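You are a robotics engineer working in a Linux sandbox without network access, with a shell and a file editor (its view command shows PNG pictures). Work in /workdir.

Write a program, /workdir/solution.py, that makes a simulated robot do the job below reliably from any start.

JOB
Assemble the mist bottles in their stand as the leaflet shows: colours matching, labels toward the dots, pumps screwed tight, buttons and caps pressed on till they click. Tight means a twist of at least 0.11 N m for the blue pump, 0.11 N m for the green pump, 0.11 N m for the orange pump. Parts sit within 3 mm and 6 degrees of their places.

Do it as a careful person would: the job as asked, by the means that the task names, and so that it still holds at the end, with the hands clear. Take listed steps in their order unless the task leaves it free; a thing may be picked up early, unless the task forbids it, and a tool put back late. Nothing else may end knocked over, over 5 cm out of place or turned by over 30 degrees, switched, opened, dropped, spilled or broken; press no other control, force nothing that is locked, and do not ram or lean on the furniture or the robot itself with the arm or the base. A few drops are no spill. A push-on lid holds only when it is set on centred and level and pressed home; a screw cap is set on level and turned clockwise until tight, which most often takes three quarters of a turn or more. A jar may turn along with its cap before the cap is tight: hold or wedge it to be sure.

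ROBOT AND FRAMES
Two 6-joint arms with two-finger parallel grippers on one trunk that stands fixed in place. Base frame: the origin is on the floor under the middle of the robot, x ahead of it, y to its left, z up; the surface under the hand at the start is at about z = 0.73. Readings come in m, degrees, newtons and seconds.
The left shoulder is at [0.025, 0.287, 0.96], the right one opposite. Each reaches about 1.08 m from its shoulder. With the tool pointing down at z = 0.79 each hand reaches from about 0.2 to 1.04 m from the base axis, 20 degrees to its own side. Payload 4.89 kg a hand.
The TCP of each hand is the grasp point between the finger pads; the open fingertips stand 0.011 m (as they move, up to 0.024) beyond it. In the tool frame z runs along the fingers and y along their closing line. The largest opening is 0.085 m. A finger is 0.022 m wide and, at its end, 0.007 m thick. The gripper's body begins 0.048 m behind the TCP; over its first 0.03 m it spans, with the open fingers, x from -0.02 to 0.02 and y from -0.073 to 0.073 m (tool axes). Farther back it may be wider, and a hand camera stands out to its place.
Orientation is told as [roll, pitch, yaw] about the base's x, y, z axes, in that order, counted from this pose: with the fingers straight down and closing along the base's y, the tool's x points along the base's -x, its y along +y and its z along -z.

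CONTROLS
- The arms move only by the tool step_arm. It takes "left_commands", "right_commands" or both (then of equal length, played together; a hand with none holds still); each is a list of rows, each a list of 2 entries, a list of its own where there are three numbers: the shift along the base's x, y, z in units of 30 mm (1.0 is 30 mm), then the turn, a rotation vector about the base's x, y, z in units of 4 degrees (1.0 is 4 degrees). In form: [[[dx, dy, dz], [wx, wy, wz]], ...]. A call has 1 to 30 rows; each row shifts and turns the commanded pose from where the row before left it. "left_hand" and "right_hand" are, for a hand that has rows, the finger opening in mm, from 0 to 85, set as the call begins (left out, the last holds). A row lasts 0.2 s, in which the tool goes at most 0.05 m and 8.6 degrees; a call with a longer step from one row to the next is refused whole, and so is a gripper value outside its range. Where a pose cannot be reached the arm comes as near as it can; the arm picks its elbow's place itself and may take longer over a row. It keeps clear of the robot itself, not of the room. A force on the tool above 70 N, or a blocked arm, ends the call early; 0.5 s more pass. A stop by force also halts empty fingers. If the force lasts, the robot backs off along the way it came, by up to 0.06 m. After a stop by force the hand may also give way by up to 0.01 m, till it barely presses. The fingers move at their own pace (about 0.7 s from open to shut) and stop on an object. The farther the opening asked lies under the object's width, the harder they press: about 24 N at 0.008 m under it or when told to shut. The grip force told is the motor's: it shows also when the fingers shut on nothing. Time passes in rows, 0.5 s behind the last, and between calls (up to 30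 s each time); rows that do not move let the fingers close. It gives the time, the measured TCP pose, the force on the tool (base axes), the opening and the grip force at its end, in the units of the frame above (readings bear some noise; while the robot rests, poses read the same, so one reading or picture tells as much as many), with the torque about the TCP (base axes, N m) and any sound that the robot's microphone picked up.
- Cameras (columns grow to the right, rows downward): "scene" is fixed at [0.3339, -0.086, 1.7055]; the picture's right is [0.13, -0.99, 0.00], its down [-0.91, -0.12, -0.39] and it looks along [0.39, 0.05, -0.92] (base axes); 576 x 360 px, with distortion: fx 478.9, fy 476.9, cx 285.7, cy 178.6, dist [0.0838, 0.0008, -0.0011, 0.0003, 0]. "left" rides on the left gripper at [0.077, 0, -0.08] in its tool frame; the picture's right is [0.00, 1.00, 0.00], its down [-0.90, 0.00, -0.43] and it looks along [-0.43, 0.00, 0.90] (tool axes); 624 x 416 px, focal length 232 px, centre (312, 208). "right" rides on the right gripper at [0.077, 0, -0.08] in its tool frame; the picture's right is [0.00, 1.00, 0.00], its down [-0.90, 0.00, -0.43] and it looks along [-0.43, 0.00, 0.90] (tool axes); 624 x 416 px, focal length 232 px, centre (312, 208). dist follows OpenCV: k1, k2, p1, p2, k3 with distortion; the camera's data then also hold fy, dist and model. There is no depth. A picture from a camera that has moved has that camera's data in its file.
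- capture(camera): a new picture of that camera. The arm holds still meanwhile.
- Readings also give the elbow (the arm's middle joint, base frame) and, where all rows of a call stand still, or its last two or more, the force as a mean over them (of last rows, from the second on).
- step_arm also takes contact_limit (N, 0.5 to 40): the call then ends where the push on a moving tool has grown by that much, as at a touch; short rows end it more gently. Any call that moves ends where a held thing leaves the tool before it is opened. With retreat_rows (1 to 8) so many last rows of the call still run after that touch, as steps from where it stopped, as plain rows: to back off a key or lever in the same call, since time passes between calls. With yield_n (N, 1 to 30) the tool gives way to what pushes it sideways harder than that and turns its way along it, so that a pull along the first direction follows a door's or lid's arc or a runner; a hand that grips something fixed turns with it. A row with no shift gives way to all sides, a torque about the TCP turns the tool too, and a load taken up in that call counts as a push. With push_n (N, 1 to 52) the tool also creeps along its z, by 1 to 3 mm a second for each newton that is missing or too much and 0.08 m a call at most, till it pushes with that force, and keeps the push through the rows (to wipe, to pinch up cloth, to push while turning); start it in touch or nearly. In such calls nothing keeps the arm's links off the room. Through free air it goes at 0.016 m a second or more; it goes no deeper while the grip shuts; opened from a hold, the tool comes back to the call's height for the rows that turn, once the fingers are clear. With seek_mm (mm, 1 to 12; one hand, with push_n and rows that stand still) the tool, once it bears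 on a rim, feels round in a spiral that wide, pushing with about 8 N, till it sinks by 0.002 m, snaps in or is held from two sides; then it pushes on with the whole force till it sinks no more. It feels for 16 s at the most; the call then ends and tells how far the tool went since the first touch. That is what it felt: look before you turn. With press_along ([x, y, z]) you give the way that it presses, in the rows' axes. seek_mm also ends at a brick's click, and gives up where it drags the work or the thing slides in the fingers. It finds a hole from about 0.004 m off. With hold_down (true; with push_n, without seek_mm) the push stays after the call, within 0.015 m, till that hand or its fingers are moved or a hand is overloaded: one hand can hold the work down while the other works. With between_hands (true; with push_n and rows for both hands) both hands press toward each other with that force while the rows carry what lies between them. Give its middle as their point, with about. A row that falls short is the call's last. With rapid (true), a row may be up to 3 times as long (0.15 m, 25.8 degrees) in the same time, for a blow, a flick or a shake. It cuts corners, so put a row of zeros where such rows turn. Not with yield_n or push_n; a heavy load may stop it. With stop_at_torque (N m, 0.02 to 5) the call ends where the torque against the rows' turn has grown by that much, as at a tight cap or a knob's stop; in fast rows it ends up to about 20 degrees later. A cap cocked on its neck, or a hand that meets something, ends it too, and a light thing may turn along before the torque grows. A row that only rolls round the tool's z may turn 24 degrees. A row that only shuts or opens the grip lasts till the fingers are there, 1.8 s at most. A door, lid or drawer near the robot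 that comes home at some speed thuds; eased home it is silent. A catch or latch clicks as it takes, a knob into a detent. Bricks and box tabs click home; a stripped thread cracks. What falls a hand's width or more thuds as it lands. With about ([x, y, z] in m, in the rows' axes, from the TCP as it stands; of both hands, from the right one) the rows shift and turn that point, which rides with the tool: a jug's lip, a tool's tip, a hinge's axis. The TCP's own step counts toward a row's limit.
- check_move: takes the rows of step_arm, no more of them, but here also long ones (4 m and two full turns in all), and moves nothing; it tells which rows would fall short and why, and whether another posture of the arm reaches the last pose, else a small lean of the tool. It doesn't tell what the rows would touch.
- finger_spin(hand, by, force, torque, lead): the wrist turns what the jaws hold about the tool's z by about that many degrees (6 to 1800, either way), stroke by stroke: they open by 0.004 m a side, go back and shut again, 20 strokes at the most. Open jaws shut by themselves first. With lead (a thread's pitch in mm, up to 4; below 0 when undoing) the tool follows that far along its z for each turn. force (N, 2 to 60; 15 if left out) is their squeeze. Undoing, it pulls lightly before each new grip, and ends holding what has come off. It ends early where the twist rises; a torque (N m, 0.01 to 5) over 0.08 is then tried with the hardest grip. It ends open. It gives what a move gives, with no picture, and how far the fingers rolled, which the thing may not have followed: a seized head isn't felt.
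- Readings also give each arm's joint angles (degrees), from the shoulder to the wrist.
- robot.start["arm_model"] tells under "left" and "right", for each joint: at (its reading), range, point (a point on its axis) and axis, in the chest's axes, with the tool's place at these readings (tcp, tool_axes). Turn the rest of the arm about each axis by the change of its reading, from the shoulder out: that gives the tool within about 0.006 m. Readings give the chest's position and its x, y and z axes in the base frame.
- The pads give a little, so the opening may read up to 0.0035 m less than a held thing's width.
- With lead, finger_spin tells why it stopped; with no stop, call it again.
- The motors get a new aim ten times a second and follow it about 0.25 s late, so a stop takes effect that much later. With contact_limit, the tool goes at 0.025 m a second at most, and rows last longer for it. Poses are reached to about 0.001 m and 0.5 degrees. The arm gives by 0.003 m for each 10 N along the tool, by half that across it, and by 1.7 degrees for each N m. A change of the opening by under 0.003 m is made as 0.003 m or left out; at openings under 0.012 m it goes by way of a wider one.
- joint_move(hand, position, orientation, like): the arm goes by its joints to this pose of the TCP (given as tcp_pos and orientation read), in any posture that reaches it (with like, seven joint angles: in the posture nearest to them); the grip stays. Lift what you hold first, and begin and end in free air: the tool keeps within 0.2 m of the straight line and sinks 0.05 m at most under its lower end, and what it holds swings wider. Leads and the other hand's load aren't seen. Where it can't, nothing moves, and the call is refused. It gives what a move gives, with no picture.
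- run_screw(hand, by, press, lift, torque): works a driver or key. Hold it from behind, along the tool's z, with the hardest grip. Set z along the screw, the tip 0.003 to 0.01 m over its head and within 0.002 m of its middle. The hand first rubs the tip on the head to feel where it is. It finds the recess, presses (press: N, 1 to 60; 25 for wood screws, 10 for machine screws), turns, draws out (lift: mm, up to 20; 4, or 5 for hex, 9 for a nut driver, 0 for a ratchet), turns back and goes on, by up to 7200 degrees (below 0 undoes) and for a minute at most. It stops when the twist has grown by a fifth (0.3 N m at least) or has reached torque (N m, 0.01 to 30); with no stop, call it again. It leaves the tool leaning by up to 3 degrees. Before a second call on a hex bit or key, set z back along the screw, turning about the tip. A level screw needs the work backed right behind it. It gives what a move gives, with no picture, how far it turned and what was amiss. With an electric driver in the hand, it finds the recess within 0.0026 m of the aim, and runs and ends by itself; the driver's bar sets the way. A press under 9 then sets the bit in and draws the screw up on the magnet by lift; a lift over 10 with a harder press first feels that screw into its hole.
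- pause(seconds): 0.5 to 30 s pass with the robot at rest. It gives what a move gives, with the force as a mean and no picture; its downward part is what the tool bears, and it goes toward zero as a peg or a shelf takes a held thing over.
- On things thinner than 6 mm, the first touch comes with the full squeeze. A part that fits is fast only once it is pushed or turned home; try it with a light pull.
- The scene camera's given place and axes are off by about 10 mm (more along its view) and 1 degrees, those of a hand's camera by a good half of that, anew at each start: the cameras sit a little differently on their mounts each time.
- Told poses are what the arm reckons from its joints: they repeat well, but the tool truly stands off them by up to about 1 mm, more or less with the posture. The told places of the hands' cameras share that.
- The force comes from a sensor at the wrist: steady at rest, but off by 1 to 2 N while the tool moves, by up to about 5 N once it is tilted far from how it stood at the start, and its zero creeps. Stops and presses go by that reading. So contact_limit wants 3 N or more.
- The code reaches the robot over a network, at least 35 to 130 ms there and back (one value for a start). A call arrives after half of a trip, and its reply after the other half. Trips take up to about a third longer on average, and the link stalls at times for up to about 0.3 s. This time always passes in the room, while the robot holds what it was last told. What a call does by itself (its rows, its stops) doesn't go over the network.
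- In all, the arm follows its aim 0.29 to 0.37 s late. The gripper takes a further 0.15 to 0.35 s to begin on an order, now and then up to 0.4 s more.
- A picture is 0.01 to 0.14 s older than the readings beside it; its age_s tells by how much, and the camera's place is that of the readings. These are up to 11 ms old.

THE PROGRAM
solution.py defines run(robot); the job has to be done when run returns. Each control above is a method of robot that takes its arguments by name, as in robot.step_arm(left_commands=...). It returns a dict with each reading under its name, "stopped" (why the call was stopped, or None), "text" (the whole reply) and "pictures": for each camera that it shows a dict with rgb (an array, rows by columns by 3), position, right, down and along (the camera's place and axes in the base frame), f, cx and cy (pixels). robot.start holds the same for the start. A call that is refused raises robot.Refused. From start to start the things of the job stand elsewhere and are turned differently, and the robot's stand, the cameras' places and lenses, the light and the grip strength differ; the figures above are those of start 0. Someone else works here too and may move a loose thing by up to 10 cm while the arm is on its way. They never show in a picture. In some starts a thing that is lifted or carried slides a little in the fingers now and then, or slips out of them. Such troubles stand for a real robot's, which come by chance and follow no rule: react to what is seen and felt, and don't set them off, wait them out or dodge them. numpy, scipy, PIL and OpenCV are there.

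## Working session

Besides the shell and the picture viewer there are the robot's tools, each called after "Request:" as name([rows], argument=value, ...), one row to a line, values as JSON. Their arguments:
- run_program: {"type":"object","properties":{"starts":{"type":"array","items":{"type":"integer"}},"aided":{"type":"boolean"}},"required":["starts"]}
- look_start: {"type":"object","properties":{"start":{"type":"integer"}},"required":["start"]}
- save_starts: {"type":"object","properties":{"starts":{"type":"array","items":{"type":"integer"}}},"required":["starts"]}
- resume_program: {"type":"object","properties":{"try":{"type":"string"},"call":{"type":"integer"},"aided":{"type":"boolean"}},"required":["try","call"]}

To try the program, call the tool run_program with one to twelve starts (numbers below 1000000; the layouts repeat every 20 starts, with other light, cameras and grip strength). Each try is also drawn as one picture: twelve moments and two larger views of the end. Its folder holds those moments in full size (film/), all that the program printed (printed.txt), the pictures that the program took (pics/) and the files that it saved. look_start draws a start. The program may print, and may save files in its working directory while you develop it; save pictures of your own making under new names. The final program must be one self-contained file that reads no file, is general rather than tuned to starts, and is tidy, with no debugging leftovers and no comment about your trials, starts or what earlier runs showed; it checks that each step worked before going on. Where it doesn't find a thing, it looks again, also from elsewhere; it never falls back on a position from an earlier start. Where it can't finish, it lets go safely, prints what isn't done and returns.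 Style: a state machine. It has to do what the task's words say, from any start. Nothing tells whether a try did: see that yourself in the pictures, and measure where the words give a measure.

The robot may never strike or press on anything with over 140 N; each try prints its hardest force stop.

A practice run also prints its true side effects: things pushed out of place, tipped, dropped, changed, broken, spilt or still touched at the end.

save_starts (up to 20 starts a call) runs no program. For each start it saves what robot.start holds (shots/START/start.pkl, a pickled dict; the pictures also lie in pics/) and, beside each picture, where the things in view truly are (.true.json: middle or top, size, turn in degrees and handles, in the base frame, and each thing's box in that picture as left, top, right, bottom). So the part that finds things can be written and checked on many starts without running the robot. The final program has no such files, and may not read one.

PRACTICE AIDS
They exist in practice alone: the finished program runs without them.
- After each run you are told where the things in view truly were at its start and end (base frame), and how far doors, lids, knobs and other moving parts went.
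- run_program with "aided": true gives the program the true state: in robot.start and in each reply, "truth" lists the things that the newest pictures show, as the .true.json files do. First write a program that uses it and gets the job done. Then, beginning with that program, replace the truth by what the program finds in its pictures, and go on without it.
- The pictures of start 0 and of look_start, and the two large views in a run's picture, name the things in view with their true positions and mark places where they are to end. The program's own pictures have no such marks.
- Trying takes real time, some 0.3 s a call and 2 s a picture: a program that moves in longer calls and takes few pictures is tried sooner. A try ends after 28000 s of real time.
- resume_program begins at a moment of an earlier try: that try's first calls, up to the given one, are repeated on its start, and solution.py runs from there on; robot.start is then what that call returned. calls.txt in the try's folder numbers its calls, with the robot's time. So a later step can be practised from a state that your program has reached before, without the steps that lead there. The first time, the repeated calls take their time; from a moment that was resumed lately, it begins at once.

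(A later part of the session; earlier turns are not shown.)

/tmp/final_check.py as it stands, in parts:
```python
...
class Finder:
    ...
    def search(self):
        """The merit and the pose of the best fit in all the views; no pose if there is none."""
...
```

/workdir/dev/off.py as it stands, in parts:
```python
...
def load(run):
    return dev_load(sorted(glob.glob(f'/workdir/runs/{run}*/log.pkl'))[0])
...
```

View /tmp/btn.png

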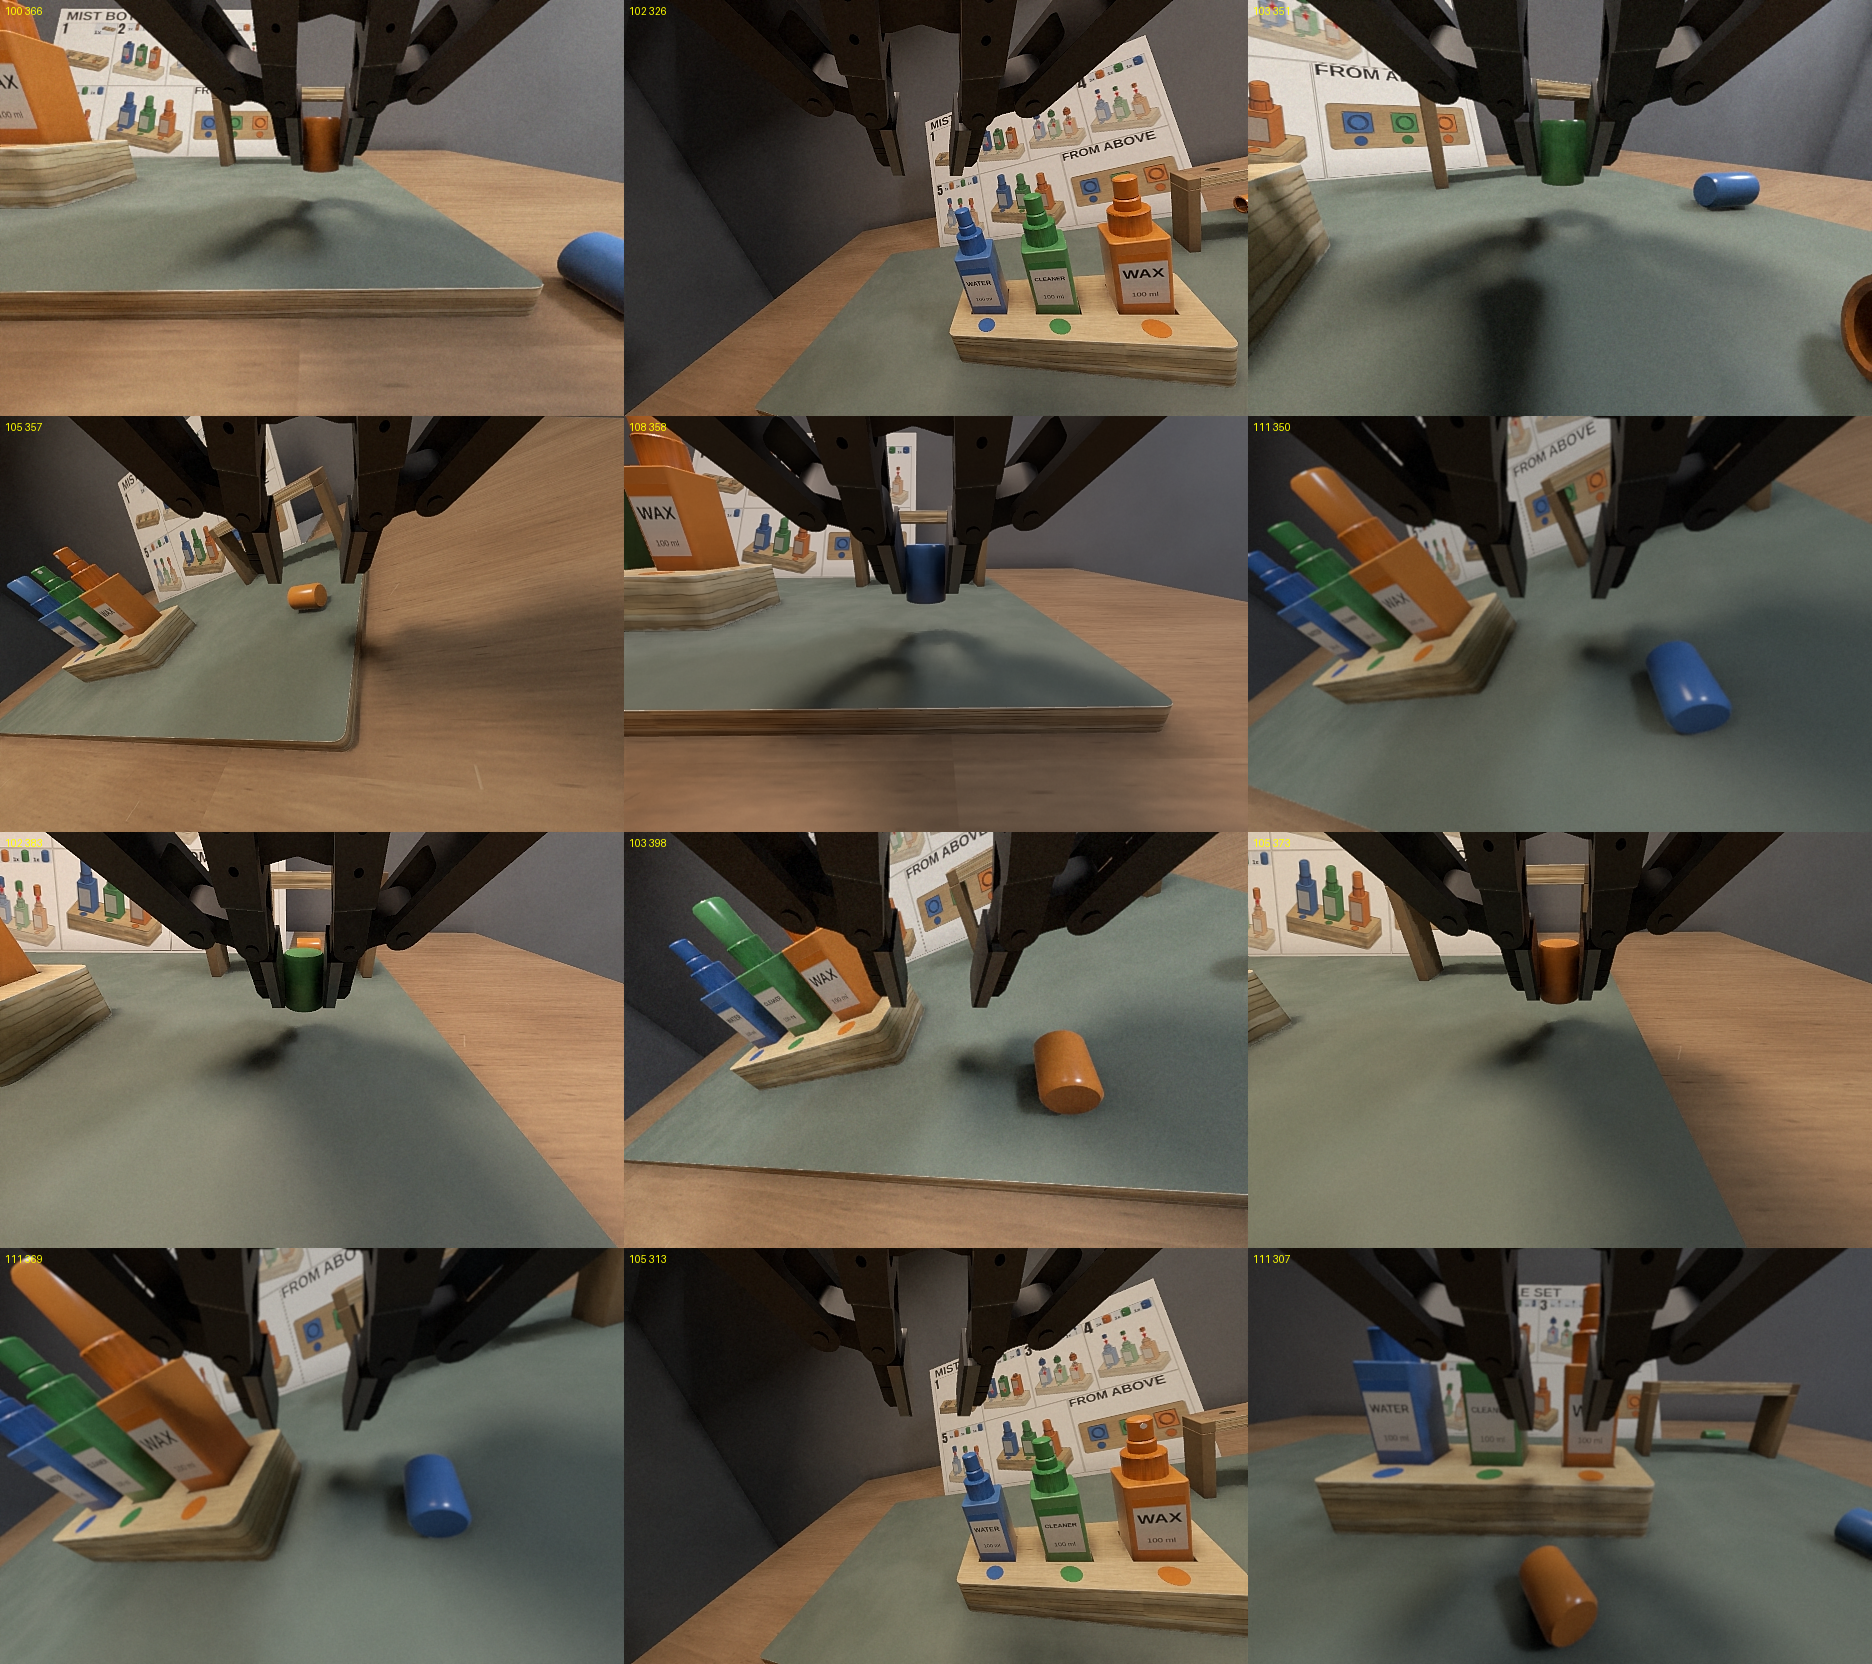

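```bash
cd /workdir/runs; python - <<'EOF'
from PIL import Image, ImageDraw
L=[(100,290),(103,314),(108,282),(111,305)]
out=Image.new('RGB',(680*2,560*2))
for i,(s,n) in enumerate(L):
    im=Image.open(f'035_start{s}/pics/{n:03d}_right.png').convert('RGB').rotate(180).crop((284,136,624,416)).resize((680,560),Image.LANCZOS)
    ImageDraw.Draw(im).text((5,5),f'{s} {n}',fill=(255,255,0))
    out.paste(im,((i%2)*680,(i//2)*560))
out.save('/tmp/btn.png')
EOF
cat 035_start103/printed.txt; sed -n 1,140p /workdir/solution.py
```

```text
FIT: the left arm was stopped: stopped in row 4 (left hand): the held thing left the tool; the commanded pose is now the measured one
The orange bottle has slipped out of the fingers.
All three bottles are assembled.
"""Assemble three mist bottles in their stand: bottles, then pumps, buttons and caps.

Lengths are in mm and angles in degrees. Poses are 4 x 4 matrices in the base frame. A box is the
4 x 4 matrix that maps the cube from -1 to 1 onto it.
"""
import copy
import enum
import itertools
from collections import namedtuple

import cv2
import numpy as np
from scipy.ndimage import gaussian_filter, uniform_filter1d
from scipy.spatial.transform import Rotation


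class Setback(Exception):
    """A step did not work out."""


# ---------------------------------------------------------------------------------------- geometry

X, Y, Z = np.eye(3)
ORIGIN = np.zeros(3)
CUBE = np.array(list(itertools.product((-1.0, 1.0), repeat=3)))
NO_BOXES = np.zeros((0, 4, 4))
inv = np.linalg.inv


def length(vectors):
    return np.linalg.norm(vectors, axis=-1)


def unit(vectors):
    return vectors / np.maximum(length(vectors), 1e-9)[..., None]


def ramp(value, low, high):
    return np.clip((value - low) / (high - low), 0, 1)


def frame(position, rotation=np.eye(3)):
    position = np.asarray(position, float)
    pose = np.zeros(np.broadcast_shapes(position.shape[:-1], rotation.shape[:-2]) + (4, 4))
    pose[..., :3, :3], pose[..., :3, 3], pose[..., 3, 3] = rotation, position, 1
    return pose


def shift(x, y, z):
    return frame(np.stack(np.broadcast_arrays(x, y, z), -1))


def turn(about, degrees):
    vectors = np.radians(degrees)[..., None] * about
    matrices = Rotation.from_rotvec(vectors.reshape(-1, 3)).as_matrix()
    return frame(ORIGIN, matrices.reshape(vectors.shape + (3,)))


def place(pose):
    return pose[..., :3, 3]


def axis(pose, index=2):
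    return pose[..., :3, index]


def slant(pose):
    """How far a pose's z axis leans from straight up."""
    return np.degrees(np.arccos(np.clip(pose[..., 2, 2], -1, 1)))


def angle_between(a, b):
    trace = (a[..., :3, :3] * b[..., :3, :3]).sum((-1, -2))
    return np.degrees(np.arccos(np.clip((trace - 1) / 2, -1, 1)))


def carry(pose, points):
    return points @ np.swapaxes(pose[..., :3, :3], -1, -2) + pose[..., None, :3, 3]


def twisted(pose, twist):
    """The pose, shifted by twist[:3] and turned about its own origin by twist[3:]."""
    rotation = Rotation.from_rotvec(twist[3:], degrees=True).as_matrix()
    return frame(place(pose) + twist[:3], rotation @ pose[:3, :3])


def tool_pose(position, yaw=0.0, pitch=0.0, roll=0.0):
    return frame(position) @ turn(Z, yaw) @ turn(Y, pitch) @ turn(X, roll) @ turn(Y, 180.0)


def box(x, y, z):
    """A box from its three ranges; a single number stands for a range from -it to it."""
    low, high = np.array([(-r, r) if np.isscalar(r) else sorted(r) for r in (x, y, z)], float).T
    return frame((low + high) / 2, np.diag((high - low) / 2))


def beam(start, end, across, half_width):
    """Boxes that run from start to end and stand out beyond both by their half width."""
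    along = unit(end - start)
    sides = [across * half_width, np.cross(along, across) * half_width]
    return frame((start + end) / 2, np.stack(sides + [(end - start) / 2 + along * half_width], -1))


def corners(boxes):
    return carry(boxes, CUBE).reshape(-1, 3)


def clearance(bodies, obstacles, far=40.0):
    """The least gap, up to far, between each body (a stack of boxes) and the obstacles."""
    gaps = np.full(len(bodies), far)
    reach_b = np.abs(obstacles[:, :3, :3]).sum(-1)
    for first in range(0, len(bodies), 200):
        chunk = bodies[first:first + 200]
        reach_a = np.abs(chunk[..., :3, :3]).sum(-1)
        apart = np.abs(place(chunk)[:, :, None] - place(obstacles)) - reach_a[:, :, None] - reach_b
        body, piece, other = np.nonzero(apart.max(-1) < far)
        a, b = chunk[body, piece], obstacles[other]
        edges_a, edges_b = (unit(np.swapaxes(m[:, :3, :3], 1, 2)) for m in (a, b))
        crossed = np.cross(edges_a[:, :, None], edges_b[:, None]).reshape(-1, 9, 3)
        normals = np.concatenate([edges_a, edges_b, unit(crossed + 1e-6 * edges_b[:, 2:])], 1)
        gap = np.abs(normals @ (place(a) - place(b))[..., None])[..., 0]
        gap -= np.abs(normals @ a[:, :3, :3]).sum(-1) + np.abs(normals @ b[:, :3, :3]).sum(-1)
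        np.minimum.at(gaps, first + body, gap.max(-1))
    return gaps


def hidden(eyes, points, boxes):
    """Whether a box lies on the line from each eye to its point."""
    inverse = inv(boxes)
    start = np.einsum("bij,...j->...bi", inverse[:, :3, :3], eyes) + place(inverse)
    step = np.einsum("bij,...j->...bi", inverse[:, :3, :3], points - eyes) + 1e-12
    one, two = (-1 - start) / step, (1 - start) / step
    enter, leave = np.minimum(one, two).max(-1), np.maximum(one, two).min(-1)
    return ((enter < leave) & (enter < 0.995) & (leave > 0)).any(-1)


# -------------------------------------------------------------------------------------- the things

COLOURS = ("blue", "green", "orange")
TABLE_Z = 730.0
```

View /tmp/btn.png

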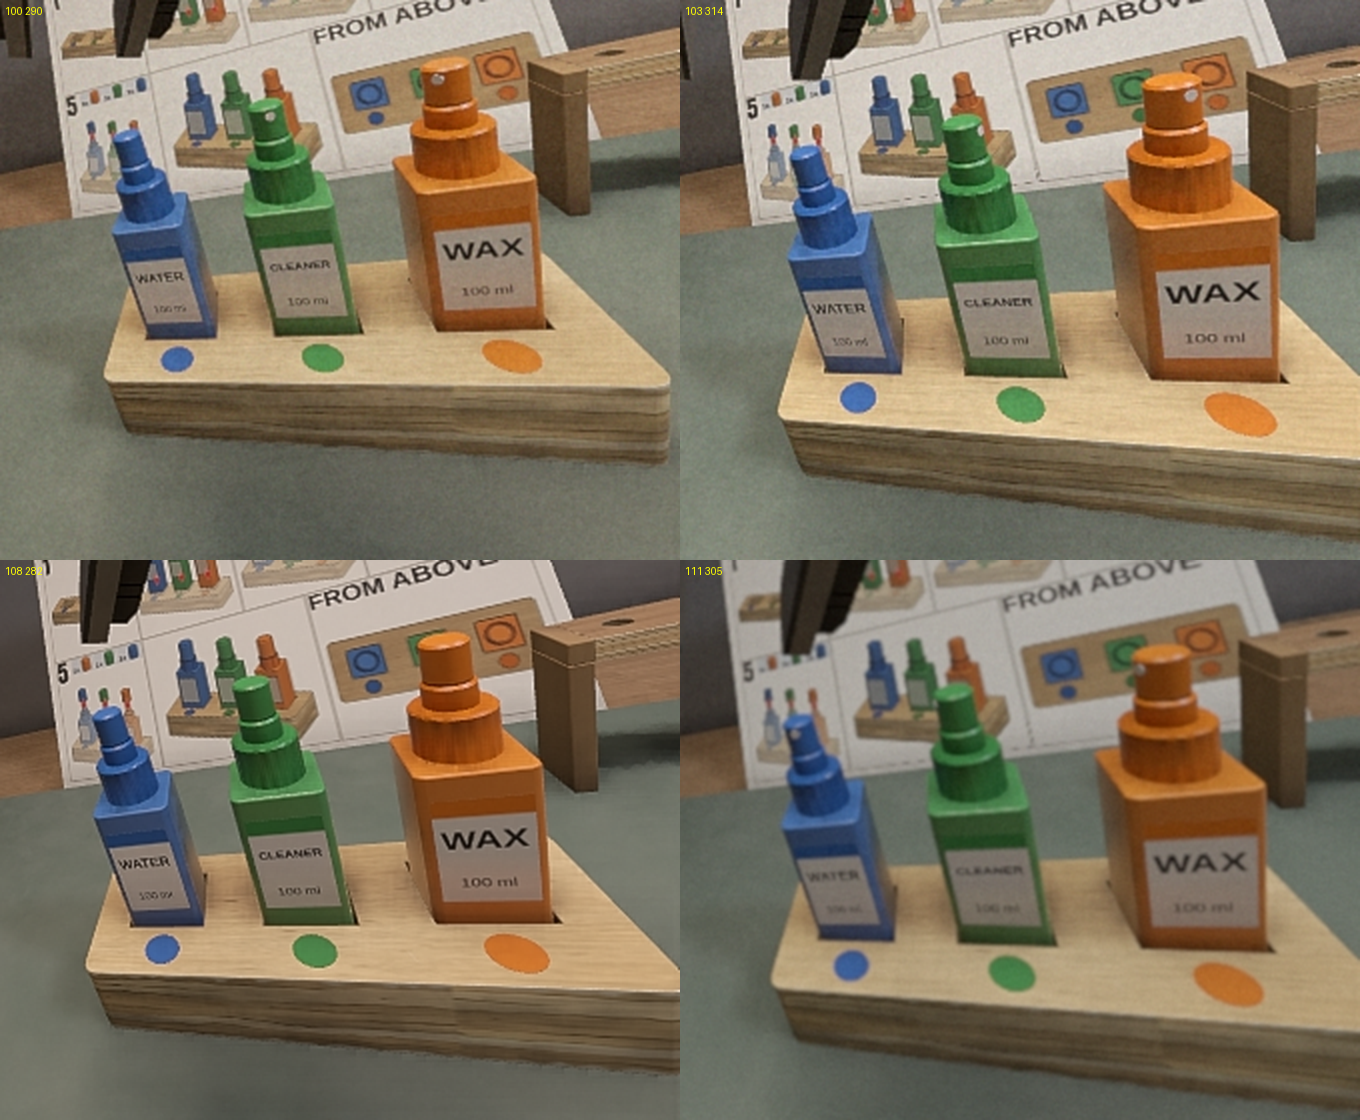

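```bash
cd /workdir; ls pics | head -40; ls start0/pics
```

```text
000_left.json
000_left.png
000_right.json
000_right.png
000_scene.json
000_scene.png
```

```bash
cd /workdir; python - <<'EOF'
from PIL import Image
im=Image.open('/workdir/start0/pics/000_scene.png').convert('RGB')
print(im.size)
im.resize((im.width*3,im.height*3),Image.LANCZOS).save('/tmp/s0.png')
EOF
cat shots/0/pics/*scene.true.json | head -c 2500
```

```text
(576, 360)
{"time_s": 0.0, "things": [{"name": "blue mist bottle", "centre": [0.744, 0.267, 0.795], "size": [0.035, 0.035, 0.106], "yaw": 159.0, "tilt": 0, "foot_top_z": [0.742, 0.848], "box": [139, 133, 165, 170]}, {"name": "green mist bottle", "centre": [0.85, 0.142, 0.795], "size": [0.035, 0.035, 0.106], "yaw": -95.0, "tilt": 0, "foot_top_z": [0.742, 0.848], "box": [204, 98, 228, 134]}, {"name": "orange mist bottle", "centre": [0.826, 0.228, 0.795], "size": [0.035, 0.035, 0.106], "yaw": -68.0, "tilt": 0, "foot_top_z": [0.742, 0.848], "box": [162, 102, 188, 139]}, {"name": "blue pump", "centre": [0.8, -0.28, 0.807], "size": [0.026, 0.026, 0.115], "yaw": -90.0, "tilt": 0, "foot_top_z": [0.75, 0.865], "box": [402, 142, 419, 168]}, {"name": "blue spray button", "centre": [0.595, -0.036, 0.749], "size": [0.014, 0.014, 0.014], "yaw": 77.0, "tilt": 0, "foot_top_z": [0.742, 0.756], "box": [277, 237, 283, 246]}, {"name": "blue dust cap", "centre": [0.56, -0.362, 0.741], "size": [0.022, 0.022, 0.029], "yaw": -92.0, "tilt": 90, "foot_top_z": [0.727, 0.755], "box": [432, 273, 445, 290]}, {"name": "green pump", "centre": [0.8, -0.17, 0.807], "size": [0.026, 0.026, 0.115], "yaw": -90.0, "tilt": 0, "foot_top_z": [0.75, 0.865], "box": [351, 136, 364, 162]}, {"name": "green spray button", "centre": [0.873, -0.325, 0.749], "size": [0.014, 0.014, 0.014], "yaw":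 -97.0, "tilt": 0, "foot_top_z": [0.742, 0.756], "box": [420, 137, 428, 145]}, {"name": "green dust cap", "centre": [0.585, -0.255, 0.753], "size": [0.022, 0.022, 0.029], "yaw": 88.0, "tilt": 90, "foot_top_z": [0.742, 0.764], "box": [378, 254, 395, 267]}, {"name": "orange pump", "centre": [0.8, -0.225, 0.807], "size": [0.026, 0.026, 0.115], "yaw": -90.0, "tilt": 0, "foot_top_z": [0.75, 0.865], "box": [377, 139, 392, 165]}, {"name": "orange spray button", "centre": [0.635, -0.288, 0.749], "size": [0.014, 0.014, 0.014], "yaw": -135.0, "tilt": 0, "foot_top_z": [0.742, 0.756], "box": [399, 235, 407, 243]}, {"name": "orange dust cap", "centre": [0.728, -0.289, 0.753], "size": [0.022, 0.022, 0.029], "yaw": 173.0, "tilt": 90, "foot_top_z": [0.742, 0.764], "box": [400, 189, 412, 205]}, {"name": "bottle stand", "centre": [0.669, 0.0, 0.76], "size": [0.196, 0.076, 0.036], "yaw": -90.0, "tilt": 0, "foot_top_z": [0.742, 0.778], "box": [218, 180, 316, 229]}, {"name": "mist bottle board", "centre": [0.715, 0.0, 0.78], "size": [0.66, 0.32, 0.1], "yaw": -90.0, "tilt": 0, "foot_top_z": [0.73, 0.83], "box": [107, 108, 426, 282]}]}
```

View /tmp/s0.png

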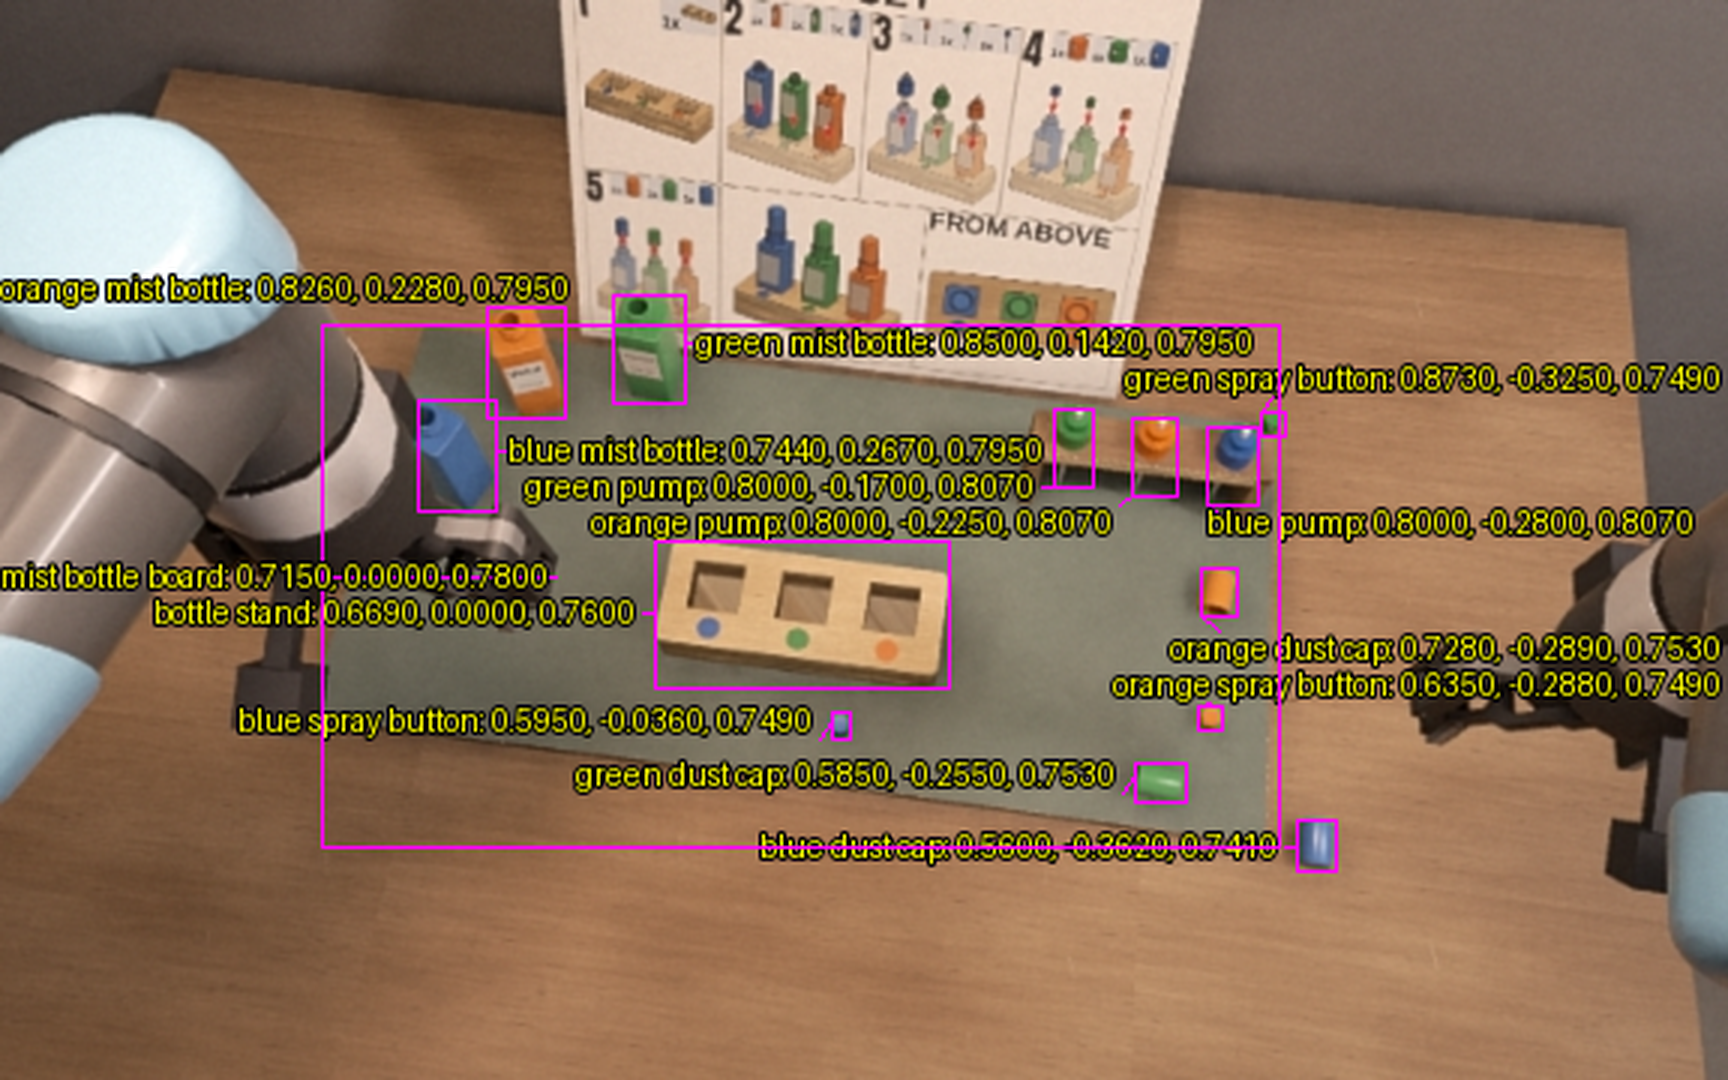

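```bash
cd /workdir; cat > /tmp/leaf.py <<'EOF'
import glob,json,os,re
import numpy as np
best=[]
for d in sorted(glob.glob('/workdir/runs/00[0-9]_*'))+sorted(glob.glob('/workdir/runs/035_*')):
    m=re.search(r'start(\d+)',d)
    if not m: continue
    s=int(m.group(1))%20
    t=json.load(open(glob.glob(f'/workdir/shots/{s}/pics/*scene.true.json')[0]))
    b=[x for x in t['things'] if 'board' in x['name']]
    if not b: continue
    b=np.array(b[0]['centre'])
    for name,P in (('p4',np.array([b[0]+.26,b[1]-.15,.91])),('p5',np.array([b[0]+.2,b[1]+.15,.8]))):
        for p in glob.glob(d+'/pics/*.json'):
            if 'true' in p or 'scene' in p: continue
            j=json.load(open(p))
            v=P-np.array(j['position'])
            z=v@j['along']
            if z<=0.02: continue
            u=j['cx']+j['f']*(v@j['right'])/z; w=j['cy']+j['f']*(v@j['down'])/z
            if 40<u<584 and 40<w<(400 if abs(u-312)>200 else 230): best.append((z,name,p,round(u),round(w)))
best.sort()
for n in ('p4','p5'):
    for b in [b for b in best if b[1]==n][:6]: print(b)
EOF
python /tmp/leaf.py
```

```text
(np.float64(0.12923773000000005), 'p4', '/workdir/runs/035_start111/pics/258_right.json', 569, 223)
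(np.float64(0.14482423999999994), 'p4', '/workdir/runs/035_start111/pics/256_right.json', 554, 389)
(np.float64(0.17045336999999994), 'p4', '/workdir/runs/035_start111/pics/261_right.json', 538, 314)
(np.float64(0.18663108000000003), 'p4', '/workdir/runs/003_start0/pics/006_right.json', 126, 148)
(np.float64(0.1878347599999999), 'p4', '/workdir/runs/003_start0/pics/003_right.json', 274, 150)
(np.float64(0.19844234000000002), 'p4', '/workdir/runs/035_start106/pics/456_right.json', 522, 383)
(np.float64(0.11644869999999996), 'p5', '/workdir/runs/035_start106/pics/103_left.json', 160, 171)
(np.float64(0.11855490999999996), 'p5', '/workdir/runs/035_start100/pics/091_left.json', 391, 128)
(np.float64(0.12865489999999993), 'p5', '/workdir/runs/035_start103/pics/053_left.json', 46, 221)
(np.float64(0.13115807999999998), 'p5', '/workdir/runs/035_start100/pics/078_left.json', 428, 229)
(np.float64(0.13560121999999997), 'p5', '/workdir/runs/035_start102/pics/094_left.json', 158, 61)
(np.float64(0.13634009999999996), 'p5', '/workdir/runs/035_start102/pics/050_left.json', 509, 67)
```

```bash
cd /workdir/runs; python - <<'EOF'
from PIL import Image
a=Image.open('003_start0/pics/003_right.png').convert('RGB').rotate(180).crop((150,130,520,416))
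b=Image.open('035_start100/pics/091_left.png').convert('RGB').rotate(180).crop((60,130,430,416))
out=Image.new('RGB',(1850,715))
out.paste(a.resize((925,715),Image.LANCZOS),(0,0)); out.paste(b.resize((925,715),Image.LANCZOS),(925,0))
out.save('/tmp/leaf.png')
EOF
```

```text
(no output)
```

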